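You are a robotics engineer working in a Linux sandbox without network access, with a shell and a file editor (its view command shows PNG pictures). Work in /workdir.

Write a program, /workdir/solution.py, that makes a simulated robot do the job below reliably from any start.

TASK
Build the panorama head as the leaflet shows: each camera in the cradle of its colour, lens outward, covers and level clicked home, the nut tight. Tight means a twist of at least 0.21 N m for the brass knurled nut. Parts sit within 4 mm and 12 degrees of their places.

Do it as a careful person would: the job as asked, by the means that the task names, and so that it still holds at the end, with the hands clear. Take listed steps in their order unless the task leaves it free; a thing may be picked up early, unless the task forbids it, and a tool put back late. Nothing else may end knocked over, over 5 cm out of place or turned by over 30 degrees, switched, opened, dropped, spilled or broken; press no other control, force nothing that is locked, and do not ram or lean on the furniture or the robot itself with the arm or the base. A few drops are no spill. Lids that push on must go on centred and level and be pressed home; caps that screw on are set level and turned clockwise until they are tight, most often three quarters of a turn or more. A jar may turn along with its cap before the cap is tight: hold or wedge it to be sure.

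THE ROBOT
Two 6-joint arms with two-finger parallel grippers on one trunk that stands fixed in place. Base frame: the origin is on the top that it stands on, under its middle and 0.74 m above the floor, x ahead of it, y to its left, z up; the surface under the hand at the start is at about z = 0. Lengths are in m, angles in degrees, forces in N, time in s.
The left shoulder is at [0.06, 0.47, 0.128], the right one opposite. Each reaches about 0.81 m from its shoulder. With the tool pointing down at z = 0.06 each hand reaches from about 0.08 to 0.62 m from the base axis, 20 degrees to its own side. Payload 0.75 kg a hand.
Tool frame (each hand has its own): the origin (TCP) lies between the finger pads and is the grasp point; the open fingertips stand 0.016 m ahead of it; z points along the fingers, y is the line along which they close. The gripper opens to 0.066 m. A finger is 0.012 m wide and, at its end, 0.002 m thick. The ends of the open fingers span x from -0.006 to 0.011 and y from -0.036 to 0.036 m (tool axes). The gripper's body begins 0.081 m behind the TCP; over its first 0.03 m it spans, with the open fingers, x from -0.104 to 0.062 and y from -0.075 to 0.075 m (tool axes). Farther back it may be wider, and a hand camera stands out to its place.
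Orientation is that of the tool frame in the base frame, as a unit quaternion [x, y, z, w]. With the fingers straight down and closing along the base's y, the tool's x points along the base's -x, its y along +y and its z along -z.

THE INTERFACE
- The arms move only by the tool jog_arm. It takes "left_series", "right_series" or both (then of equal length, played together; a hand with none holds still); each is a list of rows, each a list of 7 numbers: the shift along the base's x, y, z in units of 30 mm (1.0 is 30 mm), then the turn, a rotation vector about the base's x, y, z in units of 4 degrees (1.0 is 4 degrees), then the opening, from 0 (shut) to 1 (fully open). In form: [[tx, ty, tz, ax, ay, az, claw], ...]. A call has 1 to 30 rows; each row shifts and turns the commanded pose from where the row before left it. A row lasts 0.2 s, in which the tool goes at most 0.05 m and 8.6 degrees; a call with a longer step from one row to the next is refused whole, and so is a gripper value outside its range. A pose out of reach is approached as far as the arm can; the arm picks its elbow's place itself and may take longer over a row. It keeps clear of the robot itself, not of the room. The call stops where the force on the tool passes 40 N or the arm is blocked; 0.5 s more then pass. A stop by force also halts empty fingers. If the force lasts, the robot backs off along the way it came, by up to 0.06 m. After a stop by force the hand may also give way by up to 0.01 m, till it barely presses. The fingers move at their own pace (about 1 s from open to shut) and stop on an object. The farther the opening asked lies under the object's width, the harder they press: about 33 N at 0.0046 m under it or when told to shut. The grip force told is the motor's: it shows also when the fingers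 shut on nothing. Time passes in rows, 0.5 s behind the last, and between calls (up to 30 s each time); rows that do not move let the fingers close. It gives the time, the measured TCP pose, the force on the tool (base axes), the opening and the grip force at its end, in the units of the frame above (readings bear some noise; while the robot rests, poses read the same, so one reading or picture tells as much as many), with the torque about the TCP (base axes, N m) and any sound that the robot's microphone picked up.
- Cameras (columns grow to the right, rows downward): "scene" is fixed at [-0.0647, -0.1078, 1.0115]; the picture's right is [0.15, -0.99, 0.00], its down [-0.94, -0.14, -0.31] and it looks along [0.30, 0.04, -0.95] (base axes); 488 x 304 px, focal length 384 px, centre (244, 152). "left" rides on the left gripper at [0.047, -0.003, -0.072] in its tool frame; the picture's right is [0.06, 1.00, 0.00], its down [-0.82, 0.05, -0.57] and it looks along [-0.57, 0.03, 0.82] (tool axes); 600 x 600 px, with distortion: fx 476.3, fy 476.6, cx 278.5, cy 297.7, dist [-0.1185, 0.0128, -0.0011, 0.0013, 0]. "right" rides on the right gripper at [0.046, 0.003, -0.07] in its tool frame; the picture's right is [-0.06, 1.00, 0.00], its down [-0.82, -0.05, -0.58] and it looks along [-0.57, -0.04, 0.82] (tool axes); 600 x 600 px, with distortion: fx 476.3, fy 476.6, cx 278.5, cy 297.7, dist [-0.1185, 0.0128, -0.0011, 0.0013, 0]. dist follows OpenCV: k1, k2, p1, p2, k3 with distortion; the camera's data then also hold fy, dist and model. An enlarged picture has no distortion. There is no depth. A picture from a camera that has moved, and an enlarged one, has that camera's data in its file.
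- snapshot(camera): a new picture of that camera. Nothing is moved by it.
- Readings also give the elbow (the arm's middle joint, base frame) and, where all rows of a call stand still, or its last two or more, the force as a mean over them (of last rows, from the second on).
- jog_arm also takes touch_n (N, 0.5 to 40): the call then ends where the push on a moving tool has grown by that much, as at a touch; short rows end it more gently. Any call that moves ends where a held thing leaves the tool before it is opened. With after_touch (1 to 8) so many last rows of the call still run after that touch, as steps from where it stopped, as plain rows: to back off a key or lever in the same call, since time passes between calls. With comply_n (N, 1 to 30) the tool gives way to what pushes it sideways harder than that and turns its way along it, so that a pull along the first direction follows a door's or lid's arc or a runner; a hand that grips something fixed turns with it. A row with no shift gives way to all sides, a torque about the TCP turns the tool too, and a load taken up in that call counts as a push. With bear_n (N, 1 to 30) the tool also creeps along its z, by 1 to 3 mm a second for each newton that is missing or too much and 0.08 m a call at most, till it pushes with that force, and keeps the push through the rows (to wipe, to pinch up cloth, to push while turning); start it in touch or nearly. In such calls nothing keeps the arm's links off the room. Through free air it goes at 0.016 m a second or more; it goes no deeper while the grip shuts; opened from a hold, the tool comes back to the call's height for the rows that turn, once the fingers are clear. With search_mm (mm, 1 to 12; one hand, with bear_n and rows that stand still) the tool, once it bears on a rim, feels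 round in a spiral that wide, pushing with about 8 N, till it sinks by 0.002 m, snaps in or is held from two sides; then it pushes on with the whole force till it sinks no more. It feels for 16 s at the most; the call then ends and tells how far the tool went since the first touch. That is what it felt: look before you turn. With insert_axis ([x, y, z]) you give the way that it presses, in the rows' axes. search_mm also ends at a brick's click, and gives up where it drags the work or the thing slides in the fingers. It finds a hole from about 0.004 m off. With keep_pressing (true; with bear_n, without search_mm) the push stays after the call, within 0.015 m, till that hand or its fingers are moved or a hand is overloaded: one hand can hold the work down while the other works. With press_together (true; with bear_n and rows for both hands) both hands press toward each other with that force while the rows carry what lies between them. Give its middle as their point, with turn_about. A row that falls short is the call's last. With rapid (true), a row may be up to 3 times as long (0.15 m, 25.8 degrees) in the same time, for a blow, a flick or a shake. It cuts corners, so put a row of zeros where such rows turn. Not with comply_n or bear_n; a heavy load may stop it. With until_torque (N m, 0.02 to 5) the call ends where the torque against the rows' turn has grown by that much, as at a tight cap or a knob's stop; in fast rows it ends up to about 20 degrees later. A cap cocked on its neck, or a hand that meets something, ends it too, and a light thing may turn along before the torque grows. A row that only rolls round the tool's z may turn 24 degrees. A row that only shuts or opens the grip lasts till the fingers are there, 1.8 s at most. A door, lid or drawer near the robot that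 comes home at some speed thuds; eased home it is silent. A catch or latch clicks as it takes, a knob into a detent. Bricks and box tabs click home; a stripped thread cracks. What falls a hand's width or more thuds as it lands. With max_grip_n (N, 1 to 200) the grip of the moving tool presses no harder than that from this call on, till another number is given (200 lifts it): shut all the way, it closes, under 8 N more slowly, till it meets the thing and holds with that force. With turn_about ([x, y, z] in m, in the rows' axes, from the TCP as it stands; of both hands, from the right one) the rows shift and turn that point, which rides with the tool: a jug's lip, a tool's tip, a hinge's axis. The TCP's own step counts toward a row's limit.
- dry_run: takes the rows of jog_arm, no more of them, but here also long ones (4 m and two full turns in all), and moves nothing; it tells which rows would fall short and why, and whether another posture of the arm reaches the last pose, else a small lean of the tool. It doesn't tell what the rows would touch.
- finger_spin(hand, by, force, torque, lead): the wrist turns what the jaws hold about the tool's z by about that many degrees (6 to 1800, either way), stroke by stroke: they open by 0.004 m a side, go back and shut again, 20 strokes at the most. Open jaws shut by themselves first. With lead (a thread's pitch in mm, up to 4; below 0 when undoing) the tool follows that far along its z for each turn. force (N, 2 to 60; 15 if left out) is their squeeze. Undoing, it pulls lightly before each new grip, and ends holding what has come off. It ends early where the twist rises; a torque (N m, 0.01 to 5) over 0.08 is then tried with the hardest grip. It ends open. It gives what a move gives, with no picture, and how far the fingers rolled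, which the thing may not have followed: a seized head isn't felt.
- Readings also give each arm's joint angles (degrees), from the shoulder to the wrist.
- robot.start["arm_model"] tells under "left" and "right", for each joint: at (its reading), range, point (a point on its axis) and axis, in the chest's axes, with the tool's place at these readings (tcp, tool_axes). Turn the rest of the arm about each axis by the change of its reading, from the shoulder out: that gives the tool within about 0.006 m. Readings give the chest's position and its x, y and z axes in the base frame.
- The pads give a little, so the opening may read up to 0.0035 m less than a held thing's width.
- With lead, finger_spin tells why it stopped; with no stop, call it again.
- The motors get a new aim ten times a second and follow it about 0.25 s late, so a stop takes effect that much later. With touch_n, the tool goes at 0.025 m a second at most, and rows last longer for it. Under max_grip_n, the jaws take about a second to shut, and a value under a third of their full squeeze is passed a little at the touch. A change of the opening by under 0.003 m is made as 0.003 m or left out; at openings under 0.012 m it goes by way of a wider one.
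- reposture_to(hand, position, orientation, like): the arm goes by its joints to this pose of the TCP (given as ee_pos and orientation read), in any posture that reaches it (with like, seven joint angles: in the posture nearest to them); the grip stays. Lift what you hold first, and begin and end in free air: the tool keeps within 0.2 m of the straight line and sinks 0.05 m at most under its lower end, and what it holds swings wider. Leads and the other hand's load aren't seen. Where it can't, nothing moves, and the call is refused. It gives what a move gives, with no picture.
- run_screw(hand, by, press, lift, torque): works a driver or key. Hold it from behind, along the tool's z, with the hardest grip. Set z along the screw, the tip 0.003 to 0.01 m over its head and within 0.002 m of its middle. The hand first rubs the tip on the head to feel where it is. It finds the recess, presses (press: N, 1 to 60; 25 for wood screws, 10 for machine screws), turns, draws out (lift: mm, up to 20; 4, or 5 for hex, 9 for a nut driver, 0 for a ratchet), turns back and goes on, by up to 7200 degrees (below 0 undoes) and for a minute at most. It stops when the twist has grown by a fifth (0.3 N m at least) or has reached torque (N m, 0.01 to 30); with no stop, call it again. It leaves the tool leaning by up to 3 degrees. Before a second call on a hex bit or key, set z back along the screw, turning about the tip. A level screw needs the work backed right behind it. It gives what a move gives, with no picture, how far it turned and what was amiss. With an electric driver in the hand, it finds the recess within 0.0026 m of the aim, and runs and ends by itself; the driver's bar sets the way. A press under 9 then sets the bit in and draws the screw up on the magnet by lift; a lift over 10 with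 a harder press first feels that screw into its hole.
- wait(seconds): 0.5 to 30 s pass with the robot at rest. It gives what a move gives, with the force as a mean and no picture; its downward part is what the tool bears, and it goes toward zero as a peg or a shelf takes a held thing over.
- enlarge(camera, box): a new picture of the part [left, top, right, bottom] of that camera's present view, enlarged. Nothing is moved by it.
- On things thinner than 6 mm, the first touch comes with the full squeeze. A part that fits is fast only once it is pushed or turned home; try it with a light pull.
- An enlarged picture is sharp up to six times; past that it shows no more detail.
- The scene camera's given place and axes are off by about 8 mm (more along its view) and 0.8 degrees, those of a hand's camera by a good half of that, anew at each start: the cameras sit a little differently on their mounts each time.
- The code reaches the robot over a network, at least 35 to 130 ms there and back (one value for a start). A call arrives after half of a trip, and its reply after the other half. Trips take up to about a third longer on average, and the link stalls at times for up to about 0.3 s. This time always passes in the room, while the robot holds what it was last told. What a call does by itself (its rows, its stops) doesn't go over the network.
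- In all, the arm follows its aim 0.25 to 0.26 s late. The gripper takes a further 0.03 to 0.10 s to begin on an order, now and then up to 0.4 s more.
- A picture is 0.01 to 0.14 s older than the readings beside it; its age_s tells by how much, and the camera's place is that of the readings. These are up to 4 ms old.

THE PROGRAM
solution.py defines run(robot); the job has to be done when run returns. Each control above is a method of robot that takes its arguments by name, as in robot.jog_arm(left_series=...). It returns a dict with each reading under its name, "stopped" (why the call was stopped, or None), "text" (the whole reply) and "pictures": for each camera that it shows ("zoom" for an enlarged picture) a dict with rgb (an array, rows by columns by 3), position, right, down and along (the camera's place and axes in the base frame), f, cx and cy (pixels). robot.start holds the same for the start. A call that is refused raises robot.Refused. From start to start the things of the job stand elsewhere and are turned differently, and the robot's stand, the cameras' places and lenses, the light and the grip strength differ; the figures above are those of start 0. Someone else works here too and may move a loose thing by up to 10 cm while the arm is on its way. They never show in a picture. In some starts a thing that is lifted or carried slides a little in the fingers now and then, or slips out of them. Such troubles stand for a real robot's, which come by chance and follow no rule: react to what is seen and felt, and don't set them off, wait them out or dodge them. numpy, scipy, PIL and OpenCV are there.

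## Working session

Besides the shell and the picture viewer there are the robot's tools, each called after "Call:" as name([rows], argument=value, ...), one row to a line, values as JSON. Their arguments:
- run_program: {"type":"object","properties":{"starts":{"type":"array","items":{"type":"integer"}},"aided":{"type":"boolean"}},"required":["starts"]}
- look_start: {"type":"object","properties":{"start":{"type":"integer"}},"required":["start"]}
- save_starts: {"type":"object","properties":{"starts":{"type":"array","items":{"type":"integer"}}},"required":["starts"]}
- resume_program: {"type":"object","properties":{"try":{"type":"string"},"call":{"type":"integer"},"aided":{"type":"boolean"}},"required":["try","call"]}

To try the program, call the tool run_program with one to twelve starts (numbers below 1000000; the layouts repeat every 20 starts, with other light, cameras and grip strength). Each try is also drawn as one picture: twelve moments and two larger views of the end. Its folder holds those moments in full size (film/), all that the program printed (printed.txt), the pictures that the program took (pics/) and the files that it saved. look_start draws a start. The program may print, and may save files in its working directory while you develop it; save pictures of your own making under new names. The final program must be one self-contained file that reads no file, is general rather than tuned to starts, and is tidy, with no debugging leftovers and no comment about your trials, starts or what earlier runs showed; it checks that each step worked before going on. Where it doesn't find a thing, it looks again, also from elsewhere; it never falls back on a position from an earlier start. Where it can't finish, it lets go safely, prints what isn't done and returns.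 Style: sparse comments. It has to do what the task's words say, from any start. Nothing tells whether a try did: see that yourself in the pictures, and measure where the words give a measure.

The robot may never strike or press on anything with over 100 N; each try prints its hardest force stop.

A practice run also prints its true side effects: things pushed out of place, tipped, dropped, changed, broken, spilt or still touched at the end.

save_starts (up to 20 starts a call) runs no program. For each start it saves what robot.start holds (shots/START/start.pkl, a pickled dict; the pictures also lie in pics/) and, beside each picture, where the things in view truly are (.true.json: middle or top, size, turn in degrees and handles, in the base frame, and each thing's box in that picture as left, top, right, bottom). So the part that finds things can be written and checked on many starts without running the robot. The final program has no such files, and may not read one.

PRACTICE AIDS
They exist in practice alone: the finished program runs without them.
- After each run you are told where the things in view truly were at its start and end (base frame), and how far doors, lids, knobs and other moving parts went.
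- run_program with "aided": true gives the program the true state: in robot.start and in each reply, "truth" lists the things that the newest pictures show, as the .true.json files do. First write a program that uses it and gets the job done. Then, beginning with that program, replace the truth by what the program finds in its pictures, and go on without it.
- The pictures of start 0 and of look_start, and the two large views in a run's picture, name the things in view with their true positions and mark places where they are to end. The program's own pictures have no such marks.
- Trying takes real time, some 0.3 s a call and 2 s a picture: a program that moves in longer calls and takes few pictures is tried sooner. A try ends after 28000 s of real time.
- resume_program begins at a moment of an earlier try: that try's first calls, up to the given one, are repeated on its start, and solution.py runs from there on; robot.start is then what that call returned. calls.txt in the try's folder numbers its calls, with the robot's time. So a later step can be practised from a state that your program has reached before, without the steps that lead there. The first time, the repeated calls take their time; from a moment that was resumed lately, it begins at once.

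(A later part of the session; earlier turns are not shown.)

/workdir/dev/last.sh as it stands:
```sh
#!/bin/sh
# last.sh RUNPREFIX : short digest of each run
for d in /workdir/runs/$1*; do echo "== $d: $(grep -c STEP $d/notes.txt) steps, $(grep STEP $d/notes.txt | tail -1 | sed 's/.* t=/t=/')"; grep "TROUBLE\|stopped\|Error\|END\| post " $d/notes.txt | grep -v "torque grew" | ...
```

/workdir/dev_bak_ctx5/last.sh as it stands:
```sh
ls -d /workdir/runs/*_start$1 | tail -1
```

Call:
run_program(starts=[118,120,121,122,123,124,125,126,127,128,129,130], aided=true)

```text
start 118: the program ran to its end; ended at 1167 s after 625 calls; force stops 0; side effects: none; picture: runs/037_start118/film.png
truly, at the start (base frame, m): round steel head middle [0.368, 0.0, 0.052], turned -90.0 degrees; red mini camera middle [0.27, 0.293, 0.026], turned -118.0 degrees; yellow power cell middle [0.305, 0.217, 0.021], turned -10.0 degrees; green mini camera middle [0.45, 0.287, 0.026], turned -82.0 degrees; yellow power cell middle [0.421, 0.202, 0.021], turned 20.0 degrees; blue mini camera middle [0.537, 0.132, 0.022], turned 88.0 degrees; yellow power cell middle [0.251, 0.174, 0.021], turned -137.0 degrees; silver spacer tube middle [0.338, -0.169, 0.033], turned -90.0 degrees; orange three-armed clamp middle [0.434, -0.235, 0.013], turned -90.0 degrees; black cell cover middle [0.324, -0.244, 0.011], turned 35.0 degrees; black cell cover middle [0.263, -0.308, 0.011], turned -173.0 degrees; black cell cover middle [0.21, -0.246, 0.007], turned -116.0 degrees; brass knurled nut middle [0.448, -0.118, 0.01], turned 71.0 degrees; white bubble level middle [0.408, -0.321, 0.015], turned 147.0 degrees; green clamp parts tray middle [0.368, -0.235, 0.005], turned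 -90.0 degrees; green camera tray middle [0.368, 0.235, 0.007], turned -90.0 degrees
truly, at the end (base frame, m): round steel head middle [0.336, -0.005, 0.052], turned -84.0 degrees; red mini camera middle [0.281, -0.012, 0.036], turned -84.0 degrees; yellow power cell middle [0.285, -0.012, 0.05], turned 95.0 degrees; green mini camera middle [0.37, -0.05, 0.036], turned 36.0 degrees; yellow power cell middle [0.368, -0.047, 0.05], turned 36.0 degrees; blue mini camera middle [0.359, 0.044, 0.036], turned 156.0 degrees; yellow power cell middle [0.357, 0.042, 0.05], turned 157.0 degrees; silver spacer tube middle [0.337, -0.006, 0.043], turned -49.0 degrees; orange three-armed clamp middle [0.344, -0.015, 0.081], turned 36.0 degrees; black cell cover middle [0.358, 0.042, 0.065], turned -23.0 degrees; black cell cover middle [0.284, -0.012, 0.065], turned -84.0 degrees; black cell cover middle [0.368, -0.047, 0.065], turned 37.0 degrees; brass knurled nut middle [0.336, -0.005, 0.098], turned 129.0 degrees; white bubble level middle [0.31, -0.066, 0.025], turned 179.0 degrees; towel middle [0.351, 0.515, 0.029], its own corners [[0.446, 0.472, 0.005], [0.413, 0.565, 0.001], [0.267, 0.523, 0.001], [0.308, 0.459, 0.001]], 29% lying open; teal t-shirt middle [0.358, -0.556, 0.032], its own corners (two of the hem, then the upper outer ends) [[0.343, -0.47, 0.002], [0.361, -0.548, 0.001], [0.259, -0.604, 0.001], [0.431, -0.499, 0.001]], the middle of its top edge [0.33, -0.646, 0.002], 21% lying open
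The panorama head is built.

start 120: the program ran to its end; ended at 1393 s after 703 calls; force stops 0; side effects: none; picture: runs/037_start120/film.png
truly, at the start (base frame, m): round steel head middle [0.318, -0.05, 0.052], turned -90.0 degrees; red mini camera middle [0.23, 0.254, 0.026], turned -147.0 degrees; yellow power cell middle [0.363, 0.132, 0.021], turned 60.0 degrees; green mini camera middle [0.252, 0.177, 0.026], turned 15.0 degrees; yellow power cell middle [0.422, 0.05, 0.006], turned 16.0 degrees; blue mini camera middle [0.409, 0.252, 0.026], turned -7.0 degrees; yellow power cell middle [0.437, 0.122, 0.021], turned -90.0 degrees; silver spacer tube middle [0.365, -0.192, 0.033], turned -92.0 degrees; orange three-armed clamp middle [0.375, -0.278, 0.013], turned -88.0 degrees; black cell cover middle [0.203, -0.207, 0.011], turned 4.0 degrees; black cell cover middle [0.133, -0.241, 0.007], turned -102.0 degrees; black cell cover middle [0.189, -0.273, 0.011], turned 100.0 degrees; brass knurled nut middle [0.325, -0.407, 0.008], turned -33.0 degrees; white bubble level middle [0.257, -0.275, 0.015], turned -142.0 degrees; green camera tray middle [0.318, 0.185, 0.007], turned -90.0 degrees; green clamp parts tray middle [0.309, -0.279, 0.005], turned -88.0 degrees
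truly, at the end (base frame, m): round steel head middle [0.318, -0.05, 0.052], turned -90.0 degrees; red mini camera middle [0.264, -0.049, 0.036], turned -90.0 degrees; yellow power cell middle [0.345, -0.006, 0.05], turned -32.0 degrees; green mini camera middle [0.345, -0.098, 0.036], turned 30.0 degrees; yellow power cell middle [0.344, -0.096, 0.05], turned -150.0 degrees; blue mini camera middle [0.346, -0.003, 0.036], turned 149.0 degrees; yellow power cell middle [0.267, -0.049, 0.05], turned 90.0 degrees; silver spacer tube middle [0.318, -0.051, 0.043], turned -10.0 degrees; orange three-armed clamp middle [0.306, -0.05, 0.081], turned -90.0 degrees; black cell cover middle [0.344, -0.096, 0.065], turned 30.0 degrees; black cell cover middle [0.344, -0.005, 0.065], turned -29.0 degrees; black cell cover middle [0.267, -0.049, 0.065], turned 90.0 degrees; brass knurled nut middle [0.318, -0.05, 0.098], turned 114.0 degrees; white bubble level middle [0.285, -0.107, 0.025], turned -149.0 degrees; towel middle [0.301, 0.465, 0.029], its own corners [[0.396, 0.422, 0.005], [0.363, 0.514, 0.001], [0.217, 0.473, 0.001], [0.258, 0.409, 0.001]], 29% lying open; green clamp parts tray middle [0.309, -0.28, 0.005], turned -88.0 degrees
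The panorama head is built.

start 121: the program ran to its end; ended at 1035 s after 572 calls; force stops 0; side effects: none; picture: runs/037_start121/film.png
truly, at the start (base frame, m): round steel head middle [0.318, 0.0, 0.052], turned -90.0 degrees; red mini camera middle [0.204, 0.218, 0.026], turned -69.0 degrees; yellow power cell middle [0.31, 0.248, 0.021], turned 118.0 degrees; green mini camera middle [0.463, 0.282, 0.022], turned -81.0 degrees; yellow power cell middle [0.226, 0.144, 0.015], turned -57.0 degrees; blue mini camera middle [0.36, 0.28, 0.026], turned 69.0 degrees; yellow power cell middle [0.275, 0.233, 0.021], turned 99.0 degrees; silver spacer tube middle [0.298, -0.164, 0.033], turned -63.0 degrees; orange three-armed clamp middle [0.384, -0.235, 0.013], turned -90.0 degrees; black cell cover middle [0.273, -0.225, 0.011], turned -156.0 degrees; black cell cover middle [0.111, -0.236, 0.007], turned -125.0 degrees; brass knurled nut middle [0.301, -0.306, 0.012], turned -69.0 degrees; white bubble level middle [0.238, -0.118, 0.011], turned -133.0 degrees; green camera tray middle [0.317, 0.235, 0.007], turned -78.0 degrees; green clamp parts tray middle [0.318, -0.235, 0.005], turned -90.0 degrees; panorama head leaflet middle [0.593, 0.0, 0.133], turned -90.0 degrees
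truly, at the end (base frame, m): round steel head middle [0.318, 0.0, 0.052], turned -90.0 degrees; red mini camera middle [0.262, 0.001, 0.036], turned -90.0 degrees; yellow power cell middle [0.344, -0.045, 0.05], turned -150.0 degrees; green mini camera middle [0.345, -0.047, 0.036], turned 30.0 degrees; blue mini camera middle [0.345, 0.048, 0.036], turned 150.0 degrees; yellow power cell middle [0.343, 0.044, 0.05], turned -30.0 degrees; silver spacer tube middle [0.319, -0.001, 0.043], turned -18.0 degrees; orange three-armed clamp middle [0.306, 0.001, 0.081], turned -90.0 degrees; black cell cover middle [0.343, 0.045, 0.065], turned 150.0 degrees; black cell cover middle [0.265, 0.001, 0.065], turned -90.0 degrees; black cell cover middle [0.343, -0.045, 0.065], turned -150.0 degrees; brass knurled nut middle [0.318, 0.0, 0.098], turned 86.0 degrees; white bubble level middle [0.285, -0.057, 0.025], turned 154.0 degrees; towel middle [0.301, 0.515, 0.029], its own corners [[0.396, 0.472, 0.005], [0.363, 0.565, 0.001], [0.217, 0.523, 0.001], [0.258, 0.459, 0.001]], 29% lying open; teal t-shirt middle [0.308, -0.556, 0.032], its own corners (two of the hem, then the upper outer ends) [[0.293, -0.47, 0.002], [0.311, -0.548, 0.001], [0.209, -0.604, 0.001], [0.381, -0.499, 0.001]], the middle of its top edge [0.28, -0.646, 0.002], 21% lying open; green clamp parts tray middle [0.318, -0.235, 0.005], turned -90.0 degrees
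The panorama head is built.

start 122: the program ran to its end; ended at 1171 s after 639 calls; force stops 0; side effects: none; picture: runs/037_start122/film.png
truly, at the start (base frame, m): round steel head middle [0.368, 0.0, 0.052], turned -90.0 degrees; red mini camera middle [0.282, 0.198, 0.026], turned 77.0 degrees; yellow power cell middle [0.345, 0.163, 0.021], turned 42.0 degrees; green mini camera middle [0.401, 0.244, 0.026], turned -23.0 degrees; yellow power cell middle [0.278, 0.324, 0.021], turned 4.0 degrees; blue mini camera middle [0.467, 0.263, 0.026], turned -92.0 degrees; yellow power cell middle [0.414, 0.304, 0.021], turned -80.0 degrees; silver spacer tube middle [0.338, -0.169, 0.033], turned -90.0 degrees; orange three-armed clamp middle [0.445, -0.193, 0.013], turned 7.0 degrees; black cell cover middle [0.291, -0.164, 0.011], turned 51.0 degrees; black cell cover middle [0.148, -0.245, 0.007], turned -146.0 degrees; black cell cover middle [0.075, -0.316, 0.007], turned -56.0 degrees; brass knurled nut middle [0.391, -0.324, 0.012], turned -169.0 degrees; white bubble level middle [0.369, -0.279, 0.015], turned -67.0 degrees; green clamp parts tray middle [0.368, -0.235, 0.005], turned -90.0 degrees; green camera tray middle [0.385, 0.224, 0.007], turned -93.0 degrees
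truly, at the end (base frame, m): round steel head middle [0.331, 0.014, 0.052], turned -97.0 degrees; red mini camera middle [0.276, 0.021, 0.036], turned -96.0 degrees; yellow power cell middle [0.363, 0.056, 0.05], turned -36.0 degrees; green mini camera middle [0.354, -0.036, 0.036], turned 23.0 degrees; yellow power cell middle [0.353, -0.034, 0.05], turned 23.0 degrees; blue mini camera middle [0.365, 0.059, 0.036], turned 143.0 degrees; silver spacer tube middle [0.332, 0.015, 0.043], turned -55.0 degrees; orange three-armed clamp middle [0.336, 0.003, 0.081], turned 23.0 degrees; black cell cover middle [0.353, -0.034, 0.065], turned 24.0 degrees; black cell cover middle [0.363, 0.056, 0.065], turned -36.0 degrees; black cell cover middle [0.279, 0.021, 0.065], turned 84.0 degrees; brass knurled nut middle [0.331, 0.014, 0.098], turned 128.0 degrees; white bubble level middle [0.292, -0.039, 0.025], turned -64.0 degrees; towel middle [0.351, 0.515, 0.029], its own corners [[0.446, 0.472, 0.005], [0.413, 0.565, 0.001], [0.267, 0.523, 0.001], [0.308, 0.459, 0.001]], 29% lying open; teal t-shirt middle [0.358, -0.556, 0.032], its own corners (two of the hem, then the upper outer ends) [[0.343, -0.47, 0.002], [0.361, -0.548, 0.001], [0.259, -0.604, 0.001], [0.431, -0.499, 0.001]], the middle of its top edge [0.33, -0.646, 0.002], 21% lying open; green clamp parts tray middle [0.368, -0.235, 0.005], turned -90.0 degrees
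The panorama head is built.

start 123: the program ran to its end; ended at 1017 s after 510 calls; force stops 0; side effects: none; picture: runs/037_start123/film.png
truly, at the start (base frame, m): round steel head middle [0.318, 0.05, 0.052], turned -90.0 degrees; red mini camera middle [0.241, 0.314, 0.026], turned -86.0 degrees; yellow power cell middle [0.373, 0.202, 0.021], turned 150.0 degrees; green mini camera middle [0.312, 0.313, 0.026], turned -118.0 degrees; yellow power cell middle [0.205, 0.249, 0.021], turned 95.0 degrees; blue mini camera middle [0.279, 0.246, 0.026], turned 96.0 degrees; yellow power cell middle [0.37, 0.255, 0.021], turned 177.0 degrees; silver spacer tube middle [0.288, -0.119, 0.033], turned -90.0 degrees; orange three-armed clamp middle [0.384, -0.185, 0.013], turned -90.0 degrees; black cell cover middle [0.28, -0.212, 0.011], turned -54.0 degrees; black cell cover middle [0.159, -0.16, 0.007], turned 50.0 degrees; black cell cover middle [0.036, -0.23, 0.007], turned 134.0 degrees; brass knurled nut middle [0.357, -0.301, 0.01], turned -158.0 degrees; white bubble level middle [0.435, -0.067, 0.011], turned 143.0 degrees; green clamp parts tray middle [0.318, -0.185, 0.005], turned -90.0 degrees; panorama head leaflet middle [0.587, -0.011, 0.133], turned -92.0 degrees
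truly, at the end (base frame, m): round steel head middle [0.318, 0.05, 0.052], turned -90.0 degrees; red mini camera middle [0.263, 0.05, 0.036], turned -91.0 degrees; yellow power cell middle [0.266, 0.051, 0.05], turned -91.0 degrees; green mini camera middle [0.346, 0.002, 0.036], turned 30.0 degrees; blue mini camera middle [0.346, 0.098, 0.036], turned 150.0 degrees; yellow power cell middle [0.344, 0.096, 0.05], turned 150.0 degrees; silver spacer tube middle [0.318, 0.049, 0.043], turned -105.0 degrees; orange three-armed clamp middle [0.306, 0.05, 0.081], turned -90.0 degrees; black cell cover middle [0.344, 0.004, 0.065], turned 30.0 degrees; black cell cover middle [0.266, 0.05, 0.065], turned 89.0 degrees; black cell cover middle [0.344, 0.096, 0.065], turned -30.0 degrees; brass knurled nut middle [0.318, 0.05, 0.098], turned -172.0 degrees; white bubble level middle [0.285, -0.007, 0.025], turned 96.0 degrees; teal t-shirt middle [0.308, -0.506, 0.032], its own corners (two of the hem, then the upper outer ends) [[0.293, -0.42, 0.002], [0.311, -0.498, 0.001], [0.209, -0.554, 0.001], [0.381, -0.449, 0.001]], the middle of its top edge [0.28, -0.596, 0.002], 21% lying open; towel middle [0.301, 0.565, 0.029], its own corners [[0.396, 0.522, 0.005], [0.362, 0.615, 0.001], [0.217, 0.573, 0.001], [0.258, 0.509, 0.001]], 29% lying open; green camera tray middle [0.323, 0.278, 0.007], turned -86.0 degrees
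The panorama head is built.

start 124: the program ran to its end; ended at 1121 s after 596 calls; force stops 0; side effects: none; picture: runs/037_start124/film.png
truly, at the start (base frame, m): round steel head middle [0.278, 0.064, 0.052], turned 175.0 degrees; red mini camera middle [0.24, 0.337, 0.026], turned -87.0 degrees; yellow power cell middle [0.36, 0.249, 0.021], turned 121.0 degrees; green mini camera middle [0.298, 0.357, 0.026], turned 129.0 degrees; yellow power cell middle [0.299, 0.281, 0.021], turned -124.0 degrees; blue mini camera middle [0.377, 0.309, 0.026], turned -87.0 degrees; yellow power cell middle [0.435, 0.27, 0.021], turned 128.0 degrees; silver spacer tube middle [0.277, -0.331, 0.029], turned 171.0 degrees; orange three-armed clamp middle [0.384, -0.185, 0.013], turned -90.0 degrees; black cell cover middle [0.269, -0.163, 0.011], turned -120.0 degrees; black cell cover middle [0.244, -0.22, 0.011], turned -169.0 degrees; black cell cover middle [0.063, -0.189, 0.007], turned -120.0 degrees; brass knurled nut middle [0.293, -0.095, 0.012], turned -96.0 degrees; white bubble level middle [0.383, -0.303, 0.011], turned 11.0 degrees; green camera tray middle [0.321, 0.299, 0.007], turned -87.0 degrees; green clamp parts tray middle [0.318, -0.185, 0.005], turned -90.0 degrees
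truly, at the end (base frame, m): round steel head middle [0.278, 0.064, 0.052], turned 175.0 degrees; red mini camera middle [0.282, 0.118, 0.036], turned 175.0 degrees; yellow power cell middle [0.232, 0.042, 0.05], turned -64.0 degrees; green mini camera middle [0.229, 0.04, 0.036], turned -65.0 degrees; blue mini camera middle [0.322, 0.033, 0.036], turned 55.0 degrees; yellow power cell middle [0.282, 0.116, 0.05], turned -5.0 degrees; silver spacer tube middle [0.277, 0.065, 0.043], turned -88.0 degrees; orange three-armed clamp middle [0.267, 0.059, 0.081], turned -64.0 degrees; black cell cover middle [0.32, 0.035, 0.065], turned -125.0 degrees; black cell cover middle [0.282, 0.115, 0.065], turned -5.0 degrees; black cell cover middle [0.232, 0.042, 0.065], turned 115.0 degrees; brass knurled nut middle [0.278, 0.064, 0.098], turned 35.0 degrees; white bubble level middle [0.224, 0.102, 0.025], turned -42.0 degrees; teal t-shirt middle [0.308, -0.506, 0.032], its own corners (two of the hem, then the upper outer ends) [[0.293, -0.42, 0.002], [0.311, -0.498, 0.001], [0.209, -0.554, 0.001], [0.381, -0.449, 0.001]], the middle of its top edge [0.28, -0.596, 0.002], 21% lying open; towel middle [0.301, 0.565, 0.029], its own corners [[0.396, 0.522, 0.005], [0.362, 0.615, 0.001], [0.217, 0.573, 0.001], [0.258, 0.509, 0.001]], 29% lying open; green camera tray middle [0.321, 0.299, 0.007], turned -87.0 degrees
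The panorama head is built.

start 125: the program ran to its end; ended at 1101 s after 604 calls; force stops 0; side effects: none; picture: runs/037_start125/film.png
truly, at the start (base frame, m): round steel head middle [0.328, -0.071, 0.052], turned 86.0 degrees; red mini camera middle [0.31, 0.258, 0.026], turned -119.0 degrees; yellow power cell middle [0.245, 0.318, 0.017], turned -47.0 degrees; green mini camera middle [0.394, 0.242, 0.026], turned 110.0 degrees; yellow power cell middle [0.41, 0.154, 0.021], turned -29.0 degrees; blue mini camera middle [0.449, 0.225, 0.026], turned -94.0 degrees; yellow power cell middle [0.282, 0.181, 0.021], turned -175.0 degrees; silver spacer tube middle [0.323, -0.235, 0.033], turned -68.0 degrees; orange three-armed clamp middle [0.434, -0.285, 0.013], turned -90.0 degrees; black cell cover middle [0.276, -0.219, 0.011], turned -90.0 degrees; black cell cover middle [0.153, -0.355, 0.007], turned 153.0 degrees; black cell cover middle [0.261, -0.305, 0.011], turned 143.0 degrees; brass knurled nut middle [0.514, -0.183, 0.01], turned 115.0 degrees; white bubble level middle [0.22, -0.218, 0.011], turned -47.0 degrees; green clamp parts tray middle [0.368, -0.285, 0.005], turned -90.0 degrees; green camera tray middle [0.365, 0.189, 0.007], turned -94.0 degrees
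truly, at the end (base frame, m): round steel head middle [0.328, -0.071, 0.052], turned 86.0 degrees; red mini camera middle [0.383, -0.074, 0.036], turned 86.0 degrees; yellow power cell middle [0.38, -0.074, 0.05], turned -94.0 degrees; green mini camera middle [0.304, -0.021, 0.036], turned -154.0 degrees; yellow power cell middle [0.306, -0.023, 0.05], turned 26.0 degrees; blue mini camera middle [0.298, -0.116, 0.036], turned -34.0 degrees; yellow power cell middle [0.299, -0.114, 0.05], turned 146.0 degrees; silver spacer tube middle [0.329, -0.071, 0.043], turned -114.0 degrees; orange three-armed clamp middle [0.322, -0.081, 0.081], turned -34.0 degrees; black cell cover middle [0.299, -0.113, 0.065], turned -34.0 degrees; black cell cover middle [0.38, -0.074, 0.065], turned -94.0 degrees; black cell cover middle [0.306, -0.023, 0.065], turned -154.0 degrees; brass knurled nut middle [0.328, -0.071, 0.098], turned -49.0 degrees; white bubble level middle [0.365, -0.016, 0.025], turned 36.0 degrees; towel middle [0.351, 0.465, 0.029], its own corners [[0.446, 0.422, 0.005], [0.413, 0.514, 0.001], [0.267, 0.473, 0.001], [0.308, 0.409, 0.001]], 29% lying open; green clamp parts tray middle [0.368, -0.285, 0.005], turned -90.0 degrees
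The panorama head is built.

start 126: the program ran to its end; ended at 1066 s after 593 calls; force stops 0; side effects: none; picture: runs/037_start126/film.png
truly, at the start (base frame, m): round steel head middle [0.362, -0.007, 0.052], turned -163.0 degrees; red mini camera middle [0.306, 0.271, 0.026], turned -155.0 degrees; yellow power cell middle [0.324, 0.165, 0.021], turned -175.0 degrees; green mini camera middle [0.367, 0.278, 0.026], turned -88.0 degrees; yellow power cell middle [0.249, 0.272, 0.021], turned 106.0 degrees; blue mini camera middle [0.47, 0.253, 0.026], turned 54.0 degrees; yellow power cell middle [0.25, 0.22, 0.021], turned -96.0 degrees; silver spacer tube middle [0.327, -0.201, 0.033], turned 129.0 degrees; orange three-armed clamp middle [0.43, -0.228, 0.013], turned 0.0 degrees; black cell cover middle [0.282, -0.15, 0.011], turned 23.0 degrees; black cell cover middle [0.269, -0.276, 0.011], turned 113.0 degrees; black cell cover middle [0.166, -0.311, 0.007], turned -12.0 degrees; brass knurled nut middle [0.353, -0.327, 0.013], turned -76.0 degrees; white bubble level middle [0.4, -0.148, 0.015], turned -25.0 degrees; green camera tray middle [0.367, 0.236, 0.007], turned -88.0 degrees; green clamp parts tray middle [0.368, -0.235, 0.005], turned -90.0 degrees
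truly, at the end (base frame, m): round steel head middle [0.363, -0.009, 0.052], turned -165.0 degrees; red mini camera middle [0.349, 0.044, 0.036], turned -165.0 degrees; yellow power cell middle [0.326, -0.046, 0.05], turned -45.0 degrees; green mini camera middle [0.324, -0.048, 0.036], turned -45.0 degrees; blue mini camera middle [0.415, -0.024, 0.036], turned 75.0 degrees; silver spacer tube middle [0.363, -0.009, 0.043], turned 133.0 degrees; orange three-armed clamp middle [0.354, -0.017, 0.081], turned -45.0 degrees; black cell cover middle [0.35, 0.041, 0.065], turned 15.0 degrees; black cell cover middle [0.412, -0.023, 0.065], turned -106.0 degrees; black cell cover middle [0.326, -0.046, 0.065], turned -45.0 degrees; brass knurled nut middle [0.363, -0.009, 0.098], turned -153.0 degrees; white bubble level middle [0.299, 0.008, 0.025], turned 8.0 degrees; towel middle [0.351, 0.515, 0.029], its own corners [[0.446, 0.472, 0.005], [0.413, 0.565, 0.001], [0.267, 0.523, 0.001], [0.308, 0.459, 0.001]], 29% lying open; teal t-shirt middle [0.358, -0.556, 0.032], its own corners (two of the hem, then the upper outer ends) [[0.343, -0.47, 0.002], [0.361, -0.548, 0.001], [0.259, -0.604, 0.001], [0.431, -0.499, 0.001]], the middle of its top edge [0.33, -0.646, 0.002], 21% lying open; green clamp parts tray middle [0.368, -0.235, 0.005], turned -90.0 degrees; green camera tray middle [0.367, 0.236, 0.007], turned -88.0 degrees
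The panorama head is built.

start 127: the program ran to its end; ended at 1156 s after 600 calls; force stops 0; side effects: none; picture: runs/037_start127/film.png
truly, at the start (base frame, m): round steel head middle [0.367, 0.026, 0.052], turned 92.0 degrees; red mini camera middle [0.263, 0.265, 0.026], turned -91.0 degrees; yellow power cell middle [0.475, 0.149, 0.021], turned 67.0 degrees; green mini camera middle [0.355, 0.261, 0.026], turned 35.0 degrees; yellow power cell middle [0.22, 0.316, 0.017], turned -70.0 degrees; blue mini camera middle [0.433, 0.29, 0.026], turned -131.0 degrees; yellow power cell middle [0.278, 0.351, 0.017], turned -165.0 degrees; silver spacer tube middle [0.336, -0.148, 0.033], turned 10.0 degrees; orange three-armed clamp middle [0.451, -0.231, 0.013], turned 31.0 degrees; black cell cover middle [0.276, -0.169, 0.011], turned -90.0 degrees; black cell cover middle [0.156, -0.27, 0.007], turned 103.0 degrees; black cell cover middle [0.177, -0.338, 0.007], turned 57.0 degrees; brass knurled nut middle [0.428, -0.362, 0.008], turned 60.0 degrees; white bubble level middle [0.318, -0.238, 0.015], turned -15.0 degrees; green camera tray middle [0.368, 0.235, 0.007], turned -90.0 degrees; green clamp parts tray middle [0.368, -0.234, 0.005], turned -90.0 degrees
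truly, at the end (base frame, m): round steel head middle [0.367, 0.026, 0.052], turned 92.0 degrees; red mini camera middle [0.421, 0.028, 0.036], turned 92.0 degrees; yellow power cell middle [0.34, 0.07, 0.05], turned 32.0 degrees; green mini camera middle [0.338, 0.073, 0.036], turned -148.0 degrees; blue mini camera middle [0.34, -0.023, 0.036], turned -28.0 degrees; silver spacer tube middle [0.367, 0.025, 0.043], turned 27.0 degrees; orange three-armed clamp middle [0.379, 0.026, 0.081], turned 92.0 degrees; black cell cover middle [0.342, -0.02, 0.065], turned -27.0 degrees; black cell cover middle [0.34, 0.071, 0.065], turned -148.0 degrees; black cell cover middle [0.418, 0.028, 0.065], turned -88.0 degrees; brass knurled nut middle [0.367, 0.026, 0.098], turned -74.0 degrees; white bubble level middle [0.398, 0.084, 0.025], turned 14.0 degrees; towel middle [0.351, 0.515, 0.029], its own corners [[0.446, 0.472, 0.005], [0.413, 0.565, 0.001], [0.267, 0.523, 0.001], [0.308, 0.459, 0.001]], 29% lying open; teal t-shirt middle [0.358, -0.556, 0.032], its own corners (two of the hem, then the upper outer ends) [[0.343, -0.47, 0.002], [0.361, -0.548, 0.001], [0.259, -0.604, 0.001], [0.431, -0.499, 0.001]], the middle of its top edge [0.33, -0.646, 0.002], 21% lying open; green clamp parts tray middle [0.368, -0.234, 0.005], turned -90.0 degrees; green camera tray middle [0.368, 0.235, 0.007], turned -90.0 degrees
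The panorama head is built.

start 128: the program ran to its end; ended at 1454 s after 829 calls; force stops 0; side effects: none; picture: runs/037_start128/film.png
truly, at the start (base frame, m): round steel head middle [0.411, -0.006, 0.052], turned 86.0 degrees; red mini camera middle [0.291, 0.262, 0.026], turned 127.0 degrees; yellow power cell middle [0.22, 0.162, 0.017], turned 119.0 degrees; green mini camera middle [0.39, 0.292, 0.026], turned 92.0 degrees; yellow power cell middle [0.448, 0.116, 0.017], turned 179.0 degrees; blue mini camera middle [0.471, 0.246, 0.026], turned 119.0 degrees; yellow power cell middle [0.397, 0.222, 0.021], turned -61.0 degrees; silver spacer tube middle [0.333, -0.155, 0.033], turned 12.0 degrees; orange three-armed clamp middle [0.453, -0.251, 0.013], turned 155.0 degrees; black cell cover middle [0.276, -0.169, 0.011], turned -90.0 degrees; black cell cover middle [0.143, -0.2, 0.007], turned -14.0 degrees; black cell cover middle [0.168, -0.303, 0.007], turned 137.0 degrees; brass knurled nut middle [0.317, -0.319, 0.012], turned 57.0 degrees; white bubble level middle [0.348, -0.249, 0.015], turned 43.0 degrees; green clamp parts tray middle [0.368, -0.235, 0.005], turned -90.0 degrees; green camera tray middle [0.368, 0.235, 0.007], turned -90.0 degrees
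truly, at the end (base frame, m): round steel head middle [0.359, 0.013, 0.052], turned 80.0 degrees; red mini camera middle [0.413, 0.003, 0.036], turned 80.0 degrees; green mini camera middle [0.339, 0.065, 0.036], turned -160.0 degrees; yellow power cell middle [0.41, 0.004, 0.05], turned -100.0 degrees; blue mini camera middle [0.324, -0.029, 0.036], turned -39.0 degrees; yellow power cell middle [0.326, -0.027, 0.05], turned -39.0 degrees; silver spacer tube middle [0.359, 0.014, 0.043], turned 79.0 degrees; orange three-armed clamp middle [0.355, 0.025, 0.081], turned -160.0 degrees; black cell cover middle [0.41, 0.004, 0.065], turned -100.0 degrees; black cell cover middle [0.326, -0.027, 0.065], turned -40.0 degrees; black cell cover middle [0.34, 0.063, 0.065], turned 20.0 degrees; brass knurled nut middle [0.359, 0.013, 0.098], turned 179.0 degrees; white bubble level middle [0.401, 0.064, 0.025], turned 167.0 degrees; towel middle [0.351, 0.515, 0.029], its own corners [[0.446, 0.472, 0.005], [0.413, 0.564, 0.001], [0.267, 0.523, 0.001], [0.308, 0.459, 0.001]], 29% lying open; teal t-shirt middle [0.357, -0.556, 0.032], its own corners (two of the hem, then the upper outer ends) [[0.343, -0.471, 0.002], [0.361, -0.548, 0.001], [0.259, -0.604, 0.001], [0.431, -0.499, 0.001]], the middle of its top edge [0.329, -0.646, 0.002], 21% lying open; green camera tray middle [0.368, 0.235, 0.007], turned -90.0 degrees
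The panorama head is built.

start 129: the program ran to its end; ended at 1087 s after 604 calls; force stops 0; side effects: none; picture: runs/037_start129/film.png
truly, at the start (base frame, m): round steel head middle [0.368, 0.0, 0.052], turned -90.0 degrees; red mini camera middle [0.264, 0.27, 0.026], turned -66.0 degrees; yellow power cell middle [0.37, 0.226, 0.021], turned -150.0 degrees; green mini camera middle [0.388, 0.301, 0.026], turned -103.0 degrees; yellow power cell middle [0.31, 0.116, 0.017], turned 174.0 degrees; blue mini camera middle [0.457, 0.316, 0.026], turned 172.0 degrees; yellow power cell middle [0.512, 0.249, 0.017], turned 75.0 degrees; silver spacer tube middle [0.302, -0.265, 0.033], turned 0.0 degrees; orange three-armed clamp middle [0.361, -0.164, 0.013], turned 86.0 degrees; black cell cover middle [0.4, -0.285, 0.011], turned -14.0 degrees; black cell cover middle [0.192, -0.316, 0.007], turned 57.0 degrees; black cell cover middle [0.214, -0.225, 0.007], turned -16.0 degrees; brass knurled nut middle [0.223, -0.166, 0.008], turned -23.0 degrees; white bubble level middle [0.347, -0.282, 0.015], turned 72.0 degrees; green clamp parts tray middle [0.368, -0.234, 0.005], turned 0.0 degrees; green camera tray middle [0.361, 0.243, 0.007], turned -89.0 degrees
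truly, at the end (base frame, m): round steel head middle [0.346, -0.003, 0.052], turned -84.0 degrees; red mini camera middle [0.292, -0.007, 0.036], turned -84.0 degrees; yellow power cell middle [0.295, -0.007, 0.05], turned -85.0 degrees; green mini camera middle [0.378, -0.046, 0.036], turned 36.0 degrees; yellow power cell middle [0.367, 0.043, 0.05], turned 156.0 degrees; blue mini camera middle [0.368, 0.047, 0.036], turned 156.0 degrees; yellow power cell middle [0.376, -0.044, 0.05], turned 36.0 degrees; silver spacer tube middle [0.346, -0.003, 0.043], turned 29.0 degrees; orange three-armed clamp middle [0.353, -0.013, 0.081], turned 36.0 degrees; black cell cover middle [0.367, 0.044, 0.065], turned -25.0 degrees; black cell cover middle [0.295, -0.007, 0.065], turned 95.0 degrees; black cell cover middle [0.377, -0.044, 0.065], turned 36.0 degrees; brass knurled nut middle [0.346, -0.003, 0.098], turned 98.0 degrees; white bubble level middle [0.319, -0.063, 0.025], turned 74.0 degrees; towel middle [0.351, 0.515, 0.029], its own corners [[0.446, 0.472, 0.005], [0.413, 0.565, 0.001], [0.267, 0.523, 0.001], [0.308, 0.459, 0.001]], 29% lying open; teal t-shirt middle [0.358, -0.556, 0.032], its own corners (two of the hem, then the upper outer ends) [[0.343, -0.47, 0.002], [0.361, -0.548, 0.001], [0.259, -0.604, 0.001], [0.431, -0.499, 0.001]], the middle of its top edge [0.33, -0.646, 0.002], 21% lying open
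The panorama head is built.

start 130: the program ran to its end; ended at 969 s after 522 calls; force stops 0; side effects: none; picture: runs/037_start130/film.png
truly, at the start (base frame, m): round steel head middle [0.29, -0.001, 0.052], turned 89.0 degrees; red mini camera middle [0.241, 0.3, 0.026], turned -58.0 degrees; yellow power cell middle [0.365, 0.184, 0.021], turned 179.0 degrees; green mini camera middle [0.347, 0.325, 0.026], turned -166.0 degrees; yellow power cell middle [0.209, 0.191, 0.021], turned 81.0 degrees; blue mini camera middle [0.417, 0.268, 0.026], turned -93.0 degrees; yellow power cell middle [0.318, 0.268, 0.021], turned 36.0 degrees; silver spacer tube middle [0.269, -0.181, 0.033], turned 21.0 degrees; orange three-armed clamp middle [0.384, -0.235, 0.013], turned -90.0 degrees; black cell cover middle [0.226, -0.169, 0.011], turned -90.0 degrees; black cell cover middle [0.159, -0.274, 0.007], turned 75.0 degrees; black cell cover middle [0.226, -0.301, 0.011], turned -90.0 degrees; brass knurled nut middle [0.298, -0.279, 0.012], turned 93.0 degrees; white bubble level middle [0.288, -0.235, 0.015], turned -90.0 degrees; green camera tray middle [0.327, 0.247, 0.007], turned -92.0 degrees; green clamp parts tray middle [0.318, -0.235, 0.005], turned -90.0 degrees
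truly, at the end (base frame, m): round steel head middle [0.29, -0.001, 0.052], turned 89.0 degrees; red mini camera middle [0.344, -0.002, 0.036], turned 89.0 degrees; yellow power cell middle [0.265, 0.043, 0.05], turned -151.0 degrees; green mini camera middle [0.264, 0.046, 0.036], turned -151.0 degrees; blue mini camera middle [0.262, -0.049, 0.036], turned -31.0 degrees; yellow power cell middle [0.263, -0.047, 0.05], turned -31.0 degrees; silver spacer tube middle [0.29, -0.001, 0.043], turned -8.0 degrees; orange three-armed clamp middle [0.284, -0.012, 0.081], turned -31.0 degrees; black cell cover middle [0.265, 0.044, 0.065], turned 29.0 degrees; black cell cover middle [0.341, -0.002, 0.065], turned 89.0 degrees; black cell cover middle [0.263, -0.047, 0.065], turned -31.0 degrees; brass knurled nut middle [0.29, -0.001, 0.098], turned -132.0 degrees; white bubble level middle [0.324, 0.055, 0.025], turned -149.0 degrees; towel middle [0.301, 0.515, 0.029], its own corners [[0.396, 0.472, 0.005], [0.363, 0.565, 0.001], [0.217, 0.523, 0.001], [0.258, 0.459, 0.001]], 29% lying open; teal t-shirt middle [0.308, -0.556, 0.032], its own corners (two of the hem, then the upper outer ends) [[0.293, -0.47, 0.002], [0.311, -0.548, 0.001], [0.209, -0.604, 0.001], [0.381, -0.499, 0.001]], the middle of its top edge [0.28, -0.646, 0.002], 21% lying open; green clamp parts tray middle [0.318, -0.235, 0.005], turned -90.0 degrees
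The panorama head is built.
```

```bash
cd /workdir/dev; sh last.sh 037; grep -h "centred" ../runs/037*/notes.txt | cut -c1-90
```

```text
== /workdir/runs/037_start118: 19 steps, t=1110 cpu=85
  85 post 13.0mm [-40.   0.   0.] [ 0.5  0.4 -2.9  0.4  0.1  0.1]
 398 TROUBLE Setback('it is not seen in its seat')
 437 TROUBLE Setback('it does not go in')
 591   ~ stopped in row 19 (right hand): the held thing left the tool; the commanded pose is now the measured one
 591 TROUBLE Setback('the right arm was stopped: stopped in row 19 (right hand): the held thing left the tool; the commanded pose is now the measured 
 625 END 
== /workdir/runs/037_start120: 21 steps, t=1235 cpu=123
 103 TROUBLE Setback('it was not found')
 317   ~ stopped in row 6 (left hand): the held thing left the tool; the commanded pose is now the measured one
 317 TROUBLE Setback('the left arm was stopped: stopped in row 6 (left hand): the held thing left the tool; the commanded pose is now the measured one
 703 END 
== /workdir/runs/037_start121: 15 steps, t=853 cpu=62
 572 END 
== /workdir/runs/037_start122: 20 steps, t=1024 cpu=63
  85 post 13.2mm [-44.3   7.8   0. ] [-0.1 -1.7 -3.8 -0.4  0.3  0.2]
 459 TROUBLE Setback('it is not seen in the fingers')
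 464 TROUBLE Setback('it is not seen in the fingers')
 469 TROUBLE Setback('it is not seen in the fingers')
 557   ~ stopped in row 18 (right hand): the held thing left the tool; the commanded pose is now the measured one
 557 TROUBLE Setback('the right arm was stopped: stopped in row 18 (right hand): the held thing left the tool; the commanded pose is now the measured 
 639 END 
== /workdir/runs/037_start123: 16 steps, t=849 cpu=59
 510 END 
== /workdir/runs/037_start124: 17 steps, t=962 cpu=71
 163 TROUBLE Setback('it did not click')
 596 END 
== /workdir/runs/037_start125: 20 steps, t=946 cpu=54
 157 TROUBLE Setback('its seat is not in view')
 164 TROUBLE Setback('its seat is not in view')
 604 END 
== /workdir/runs/037_start126: 15 steps, t=887 cpu=59
 593 END 
== /workdir/runs/037_start127: 17 steps, t=1014 cpu=76
 600 END 
== /workdir/runs/037_start128: 28 steps, t=1272 cpu=66
  82 post 13.3mm [-47.  -17.1   0. ] [ 0.4 -0.1 -1.6  0.2 -0.6  0.4]
  87   ~ stopped in row 2 (right hand): the held thing left the tool; the commanded pose is now the measured one
  87 TROUBLE Setback('the right arm was stopped: stopped in row 2 (right hand): the held thing left the tool; the commanded pose is now the measured o
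  97 post 13.3mm [-44.3  -7.8   0. ] [-0.2 -1.1 -3.4 -0.3 -0.2 -0. ]
 103   ~ stopped in row 1 (right hand): the held thing left the tool; the commanded pose is now the measured one
 103 TROUBLE Setback('the right arm was stopped: stopped in row 1 (right hand): the held thing left the tool; the commanded pose is now the measured o
 113 post 13.3mm [-44.3  -7.8   0. ] [ 0.6 -0.2 -1.4 -0.3 -0.3  0.3]
 125   ~ stopped in row 2 (right hand): the held thing left the tool; the commanded pose is now the measured one
 125 TROUBLE Setback('the right arm was stopped: stopped in row 2 (right hand): the held thing left the tool; the commanded pose is now the measured o
 136 post 13.7mm [-44.3   7.8   0. ] [ 0.4 -0.3 -0.8 -0.1 -0.3 -0. ]
 162   ~ stopped in row 6 (right hand): the held thing left the tool; the commanded pose is now the measured one
 162 TROUBLE Setback('the right arm was stopped: stopped in row 6 (right hand): the held thing left the tool; the commanded pose is now the measured o
 366 TROUBLE Setback('it does not go in')
 393 TROUBLE Setback('it does not go in')
== /workdir/runs/037_start129: 17 steps, t=929 cpu=46
  72 post 13.0mm [-35.   0.   0.] [-0.2  1.7 -1.7  0.5 -0.5 -0.2]
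 370 TROUBLE Setback('it does not go in')
 604 END 
== /workdir/runs/037_start130: 15 steps, t=822 cpu=55
 522 END 
 363 centred [ 0.6  0.1  3.4 -1.4  0.7  0.2] [2.7 5.5 2. ]
 393 centred [0.8 0.1 1.  0.9 0.2 0.1] [-0.6 -0.3  1.5]
 520 centred [ 0.2 -0.3  2.2 -0.3  0.2  0.2] [-2.1 -2.6 -0.7]
 161 centred [ 1.1  1.1  1.3  2.8 -2.6 -0.1] [4.  4.9 0.3]
 171 centred [ 1.   0.5 -1.9  3.  -3.   0.2] [ 1.8  1.  -0.7]
 124 centred [-0.1  0.6  0.5  1.9 -1.   0.1] [ 0.3  3.2 -0.8]
 322 centred [0.  0.5 0.4 0.4 0.2 0.4] [3.9 7.7 7.3]
 146 centred [ 0.1 -0.5 -3.7  1.8 -0.8 -0. ] [ 0.4 -0.3  3.4]
 185 centred [-0.2 -0.5  0.4 -1.4 -0.5 -0.1] [-2.   0.   0.2]
 409 centred [-0.   0.2  1.4  1.4 -1.7  0.1] [0.5 0.9 3.7]
 355 centred [-0.4  0.1  0.1  0.4  0.5 -0.1] [-7.  -9.6 -3.2]
 381 centred [ 0.5  0.6  1.   0.1  0.2 -0.1] [-0.4 -0.1 -1. ]
 417 centred [ 0.4 -0.1  1.8 -0.6  0.1  0.2] [-3.9 -5.7 -1.7]
 405 centred [-0.2 -1.1  7.3  0.  -0.   0.1] [ 1.6  4.8 -1.6]
 412 centred [-0.1 -0.4 -1.6  2.2 -0.1  0.7] [-1.4 -2.2  0.6]
 238 centred [ 0.4 -0.8 -2.3 -0.3 -0.3 -0.4] [-2.3 -5.3  2.8]
 609 centred [ 0.3  0.1  1.5 -0.8  0.9 -0. ] [0.8 0.6 2.5]
 659 centred [ 0.1  0.3  1.6  0.   0.2 -0. ] [-5.7 -6.8 -0.8]
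 149 centred [-0.6  0.   2.4  1.3  0.7 -0.1] [-3.3 -3.6 -1.6]
 390 centred [-0.6 -0.6  3.5 -0.8  0.6  0.1] [-0.8 -1.2 -0.1]
 422 centred [-0.5  0.3  6.1 -1.1  0.6 -0. ] [-0.3  0.7  0.4]
 123 centred [ 0.7  0.4  0.4  1.3 -1.3  0.2] [-0.7 -3.2 -2. ]
```

```bash
cd /workdir/dev && w(){ awk -v a=$2 -v b=$3 '$1>=a && $1<=b' ../runs/$1/notes.txt | grep -v "approach\|settled\|twins\|shows" | cut -c1-135; }; echo 118; w 037_start118 383 398; w 037_start118 428 437; echo 128;  w 037_start128 355 366; w 037_start128 384 393; sh last.sh 037_start128 30 | tail -8; echo 129; w 037_start129 358 370; echo 124; w 037_start124 135 175
```

```text
118
 384 in hand #113 cover found 0.72/168 [ 0.1 -0.   0.1 -0.2  0.6  0.3]
 384 head #114 head found 0.88/113 [ 0.1 -0.3  0.2  0.   0.   0.3]
 384 base #115 green camera found 0.78/63 [-0.   0.2 -0.1  0.1  0.1 -0.4]
 387 aimed 0.88 18.7mm [ 0.5  1.1 18.7  0.8  0.5 -0. ]
 388 entered 7.5mm [ 0.7  0.6  7.5  0.1  1.  -0. ] [-1.6 -2.   0.9]
 389 down 1.6mm [ 0.7 -0.8  1.6  0.5 -0.3 -0.1] [4.3 5.7 0.8]
 391 in hand #116 cover found 0.46/153 [-0.1 -0.  -0.   0.3  0.3 -0.1]
 391 borne 7 0.2mm [ 1.4 -0.7  0.2  0.4 -0.1  0.1] [-1.7 -0.9  7.5] False
 393 centred [0.8 0.1 1.  0.9 0.2 0.1] [-0.6 -0.3  1.5]
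 394   ~ heard: snap None
 394 pushed 12 [ 0.4  2.  14.4] True 57.7mm
 398 after #117 cover found 0.23/0 [0. 0. 0. 0. 0. 0.]
 398 TROUBLE Setback('it is not seen in its seat')
 398 STEP the green camera's cover 2 t=758 cpu=66
 429 aimed 0.55 18.4mm [ 0.4  1.1 18.4  1.1 -0.2  0.1]
 430 entered 8.0mm [ 0.8  1.7  8.   0.4 -0.1  0.1] [-1.6 -3.5  2.2]
 431 down 6.8mm [ 1.   2.3  6.8  1.  -0.5  0. ] [ 1.   2.3 16.4]
 433 in hand #129 cover found 0.92/165 [-0.3 -0.3  0.8 -1.4  2.1  0. ]
 433 borne 7 7.3mm [ 1.2  2.3  7.3 -0.3  1.6  0. ] [ 1.   2.9 14.8] False
 435 down 6.7mm [ 0.9 -0.3  6.7  0.8 -0.3 -0. ] [3.3 5.7 7.3]
 437 in hand #130 cover found 0.93/162 [ 0.1 -0.1  1.7 -0.7 -0.9 -0.3]
 437 borne 8 8.0mm [ 0.9  0.1  8.   0.3 -1.  -0.4] [ 1.5  4.2 14.7] False
 437 TROUBLE Setback('it does not go in')
 437 STEP the red camera's cover 2 t=846 cpu=80
128
 355 down 3.4mm [ 1.5 -2.4  3.4 -0.5 -0.5  0.2] [ 3.  -4.  14.1]
 357 in hand #83 cell found 0.95/141 [ 0.2  0.2 -0.   0.1 -0.2 -1. ]
 357 borne 8 3.4mm [ 1.2 -1.3  3.4 -0.3 -0.6 -0.7] [-3.   6.3  9.2] False
 359 down 3.7mm [ 1.5 -2.5  3.7 -0.6 -0.4  0.1] [ 5.  -9.2  3.1]
 361 in hand #84 cell found 0.94/140 [ 0.  -0.1 -0.  -0.3  0.1  0.2]
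 361 borne 14 3.1mm [ 1.2 -1.8  3.1 -0.8 -0.4  0.3] [-0.1  0.3 14.5] False
 363 down 3.4mm [ 1.8 -2.3  3.4 -0.5 -0.4  0.3] [ 1.5 -0.2 12. ]
 365 in hand #85 cell found 0.92/141 [ 0.1  0.1 -0.   0.  -0.1 -0.4]
 365 borne 20 3.1mm [ 1.3 -1.4  3.1 -0.4 -0.5  0. ] [-2.7  5.6 15.4] False
 366 TROUBLE Setback('it does not go in')
 366 STEP the blue camera's cell 2 t=685 cpu=53
 384 in hand #94 cell found 0.94/140 [ 0.1 -0.   0.  -0.  -0.3 -0.1]
 384 borne 8 3.0mm [-0.3 -0.8  3.  -0.4 -0.4  0.3] [ 3.5 -6.3 15.4] False
 386 down 3.3mm [ 0.8 -0.5  3.3 -0.5 -0.3  0.4] [-2.2  4.8  8.8]
 388 in hand #95 cell found 0.93/144 [-0.  -0.1 -0.  -0.2  0.  -0.1]
 388 borne 14 2.8mm [ 0.5 -0.1  2.8 -0.7 -0.3  0.3] [ 2.  -3.6 16.9] False
 390 down 3.4mm [ 0.7  0.1  3.4 -0.2 -0.3  0.5] [-4.3 10.4  1.2]
 392 in hand #96 cell found 0.91/146 [ 0.1 -0.1  0.  -0.1 -0.1 -0.1]
 392 borne 20 3.0mm [ 0.3  0.5  3.  -0.5 -0.6  0.5] [ 1.3 -2.5 18.2] False
 393 TROUBLE Setback('it does not go in')
 393 STEP the blue camera's cell 3 t=732 cpu=54
 366 TROUBLE Setback('it does not go in')
 393 TROUBLE Setback('it does not go in')
 426 TROUBLE Setback('it does not go in')
 458 TROUBLE Setback('it does not go in')
 508 TROUBLE Setback('it does not go in')
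 512 TROUBLE Setback('it cannot be fitted as it is held')
 515 TROUBLE Setback('it cannot be fitted as it is held')
 829 END 
129
 361 aimed 0.90 14.9mm [-0.2  0.4 14.9  1.  -0.7 -0.2]
 362 entered 9.1mm [ 0.2  1.7  9.1  1.  -0.6 -0.2] [0.4 0.1 8.5]
 363 entered 9.1mm [ 0.7  2.4  9.1  1.1 -0.7 -0.2] [ 1.3  1.8 10.9]
 364 down 9.4mm [ 1.2  3.9  9.4  0.7 -0.4 -0.1] [-5.8 -8.5  3. ]
 366 in hand #99 cover found 0.65/175 [-0.1 -0.3  0.3 -0.8  0.4 -0. ]
 366 borne 7 9.2mm [ 1.7  3.   9.2 -0.4  0.3 -0.2] [-2.1 -3.6  7.4] False
 368 down 6.4mm [-0.1  3.6  6.4  0.6 -0.1 -0.1] [5.2 9.1 3. ]
 370 in hand #100 cover found 0.94/174 [-0.6 -1.4  1.7 -9.8  4.6  0.4]
 370 borne 8 7.7mm [-0.5  1.9  7.7 -9.5  4.7  0.3] [-2.8 -5.   6.6] False
 370 TROUBLE Setback('it does not go in')
 370 STEP the blue camera's cover 2 t=689 cpu=42
124
 135 aimed 0.89 15.7mm [ 0.8  1.2 15.7  0.9 -0.4  0.1]
 136 entered 2.7mm [ 0.2 -1.1  2.7 -0.4  0.1 -0. ] [ -3.5 -11.1  -1. ]
 137 down 1.0mm [ 0.1 -0.7  1.   0.3 -0.1 -0. ] [ 4.4 12.4  1.7]
 139 in hand #46 level found 0.97/160 [ 0.1  0.2 -0.2  0.2 -0.2 -0. ]
 139 borne 7 1.1mm [-0.3 -0.3  1.1  0.9 -0.3 -0.1] [ 0.2  0.8 11.4] False
 140 pushed 12 [-0.1 -2.  13. ] False 14.5mm
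 141 pushed 16 [ 2.8  7.9 18. ] False 13.4mm
 142 pushed 20 [ 3.2  9.2 18.4] False 11.6mm
 143 pushed 24 [ 2.2  7.3 20.9] False 10.0mm
 146 centred [ 0.1 -0.5 -3.7  1.8 -0.8 -0. ] [ 0.4 -0.3  3.4]
 154 pushed 16 [ 0.8  3.7 18.4] False 36.1mm
 155 pushed 20 [ 0.6  2.1 19.9] False 36.2mm
 156 pushed 24 [ 2.4  8.  22.1] False 36.1mm
 157 pushed 28 [ 1.9  5.9 25.1] False 36.0mm
 158 pushed 32 [ 3.9 12.2 29.7] False 36.0mm
 159 pushed 36 [ 2.7 10.2 32. ] False 36.0mm
 163 after #47 level found 0.97/0 [0.1 0.1 1.5 0.3 0.  0. ]
 163 TROUBLE Setback('it did not click')
 163 STEP the level 2 t=363 cpu=60
 165 PLAN the level left 25.0mm True False 0.22 22.0mm
 168 inspect #48 level found 0.84/0 [-0.4 -0.  -0.1 -0.3  0.  -0. ]
 172 grip 20.8mm 22.0mm
 175 in hand #49 level found 0.99/185 [-0.5  0.4  0.2  0.2 -0.1  0.1]
 175 head #50 head found 0.97/253 [-0.3 -0.5  0.2 -0.   0.  -0. ]
```

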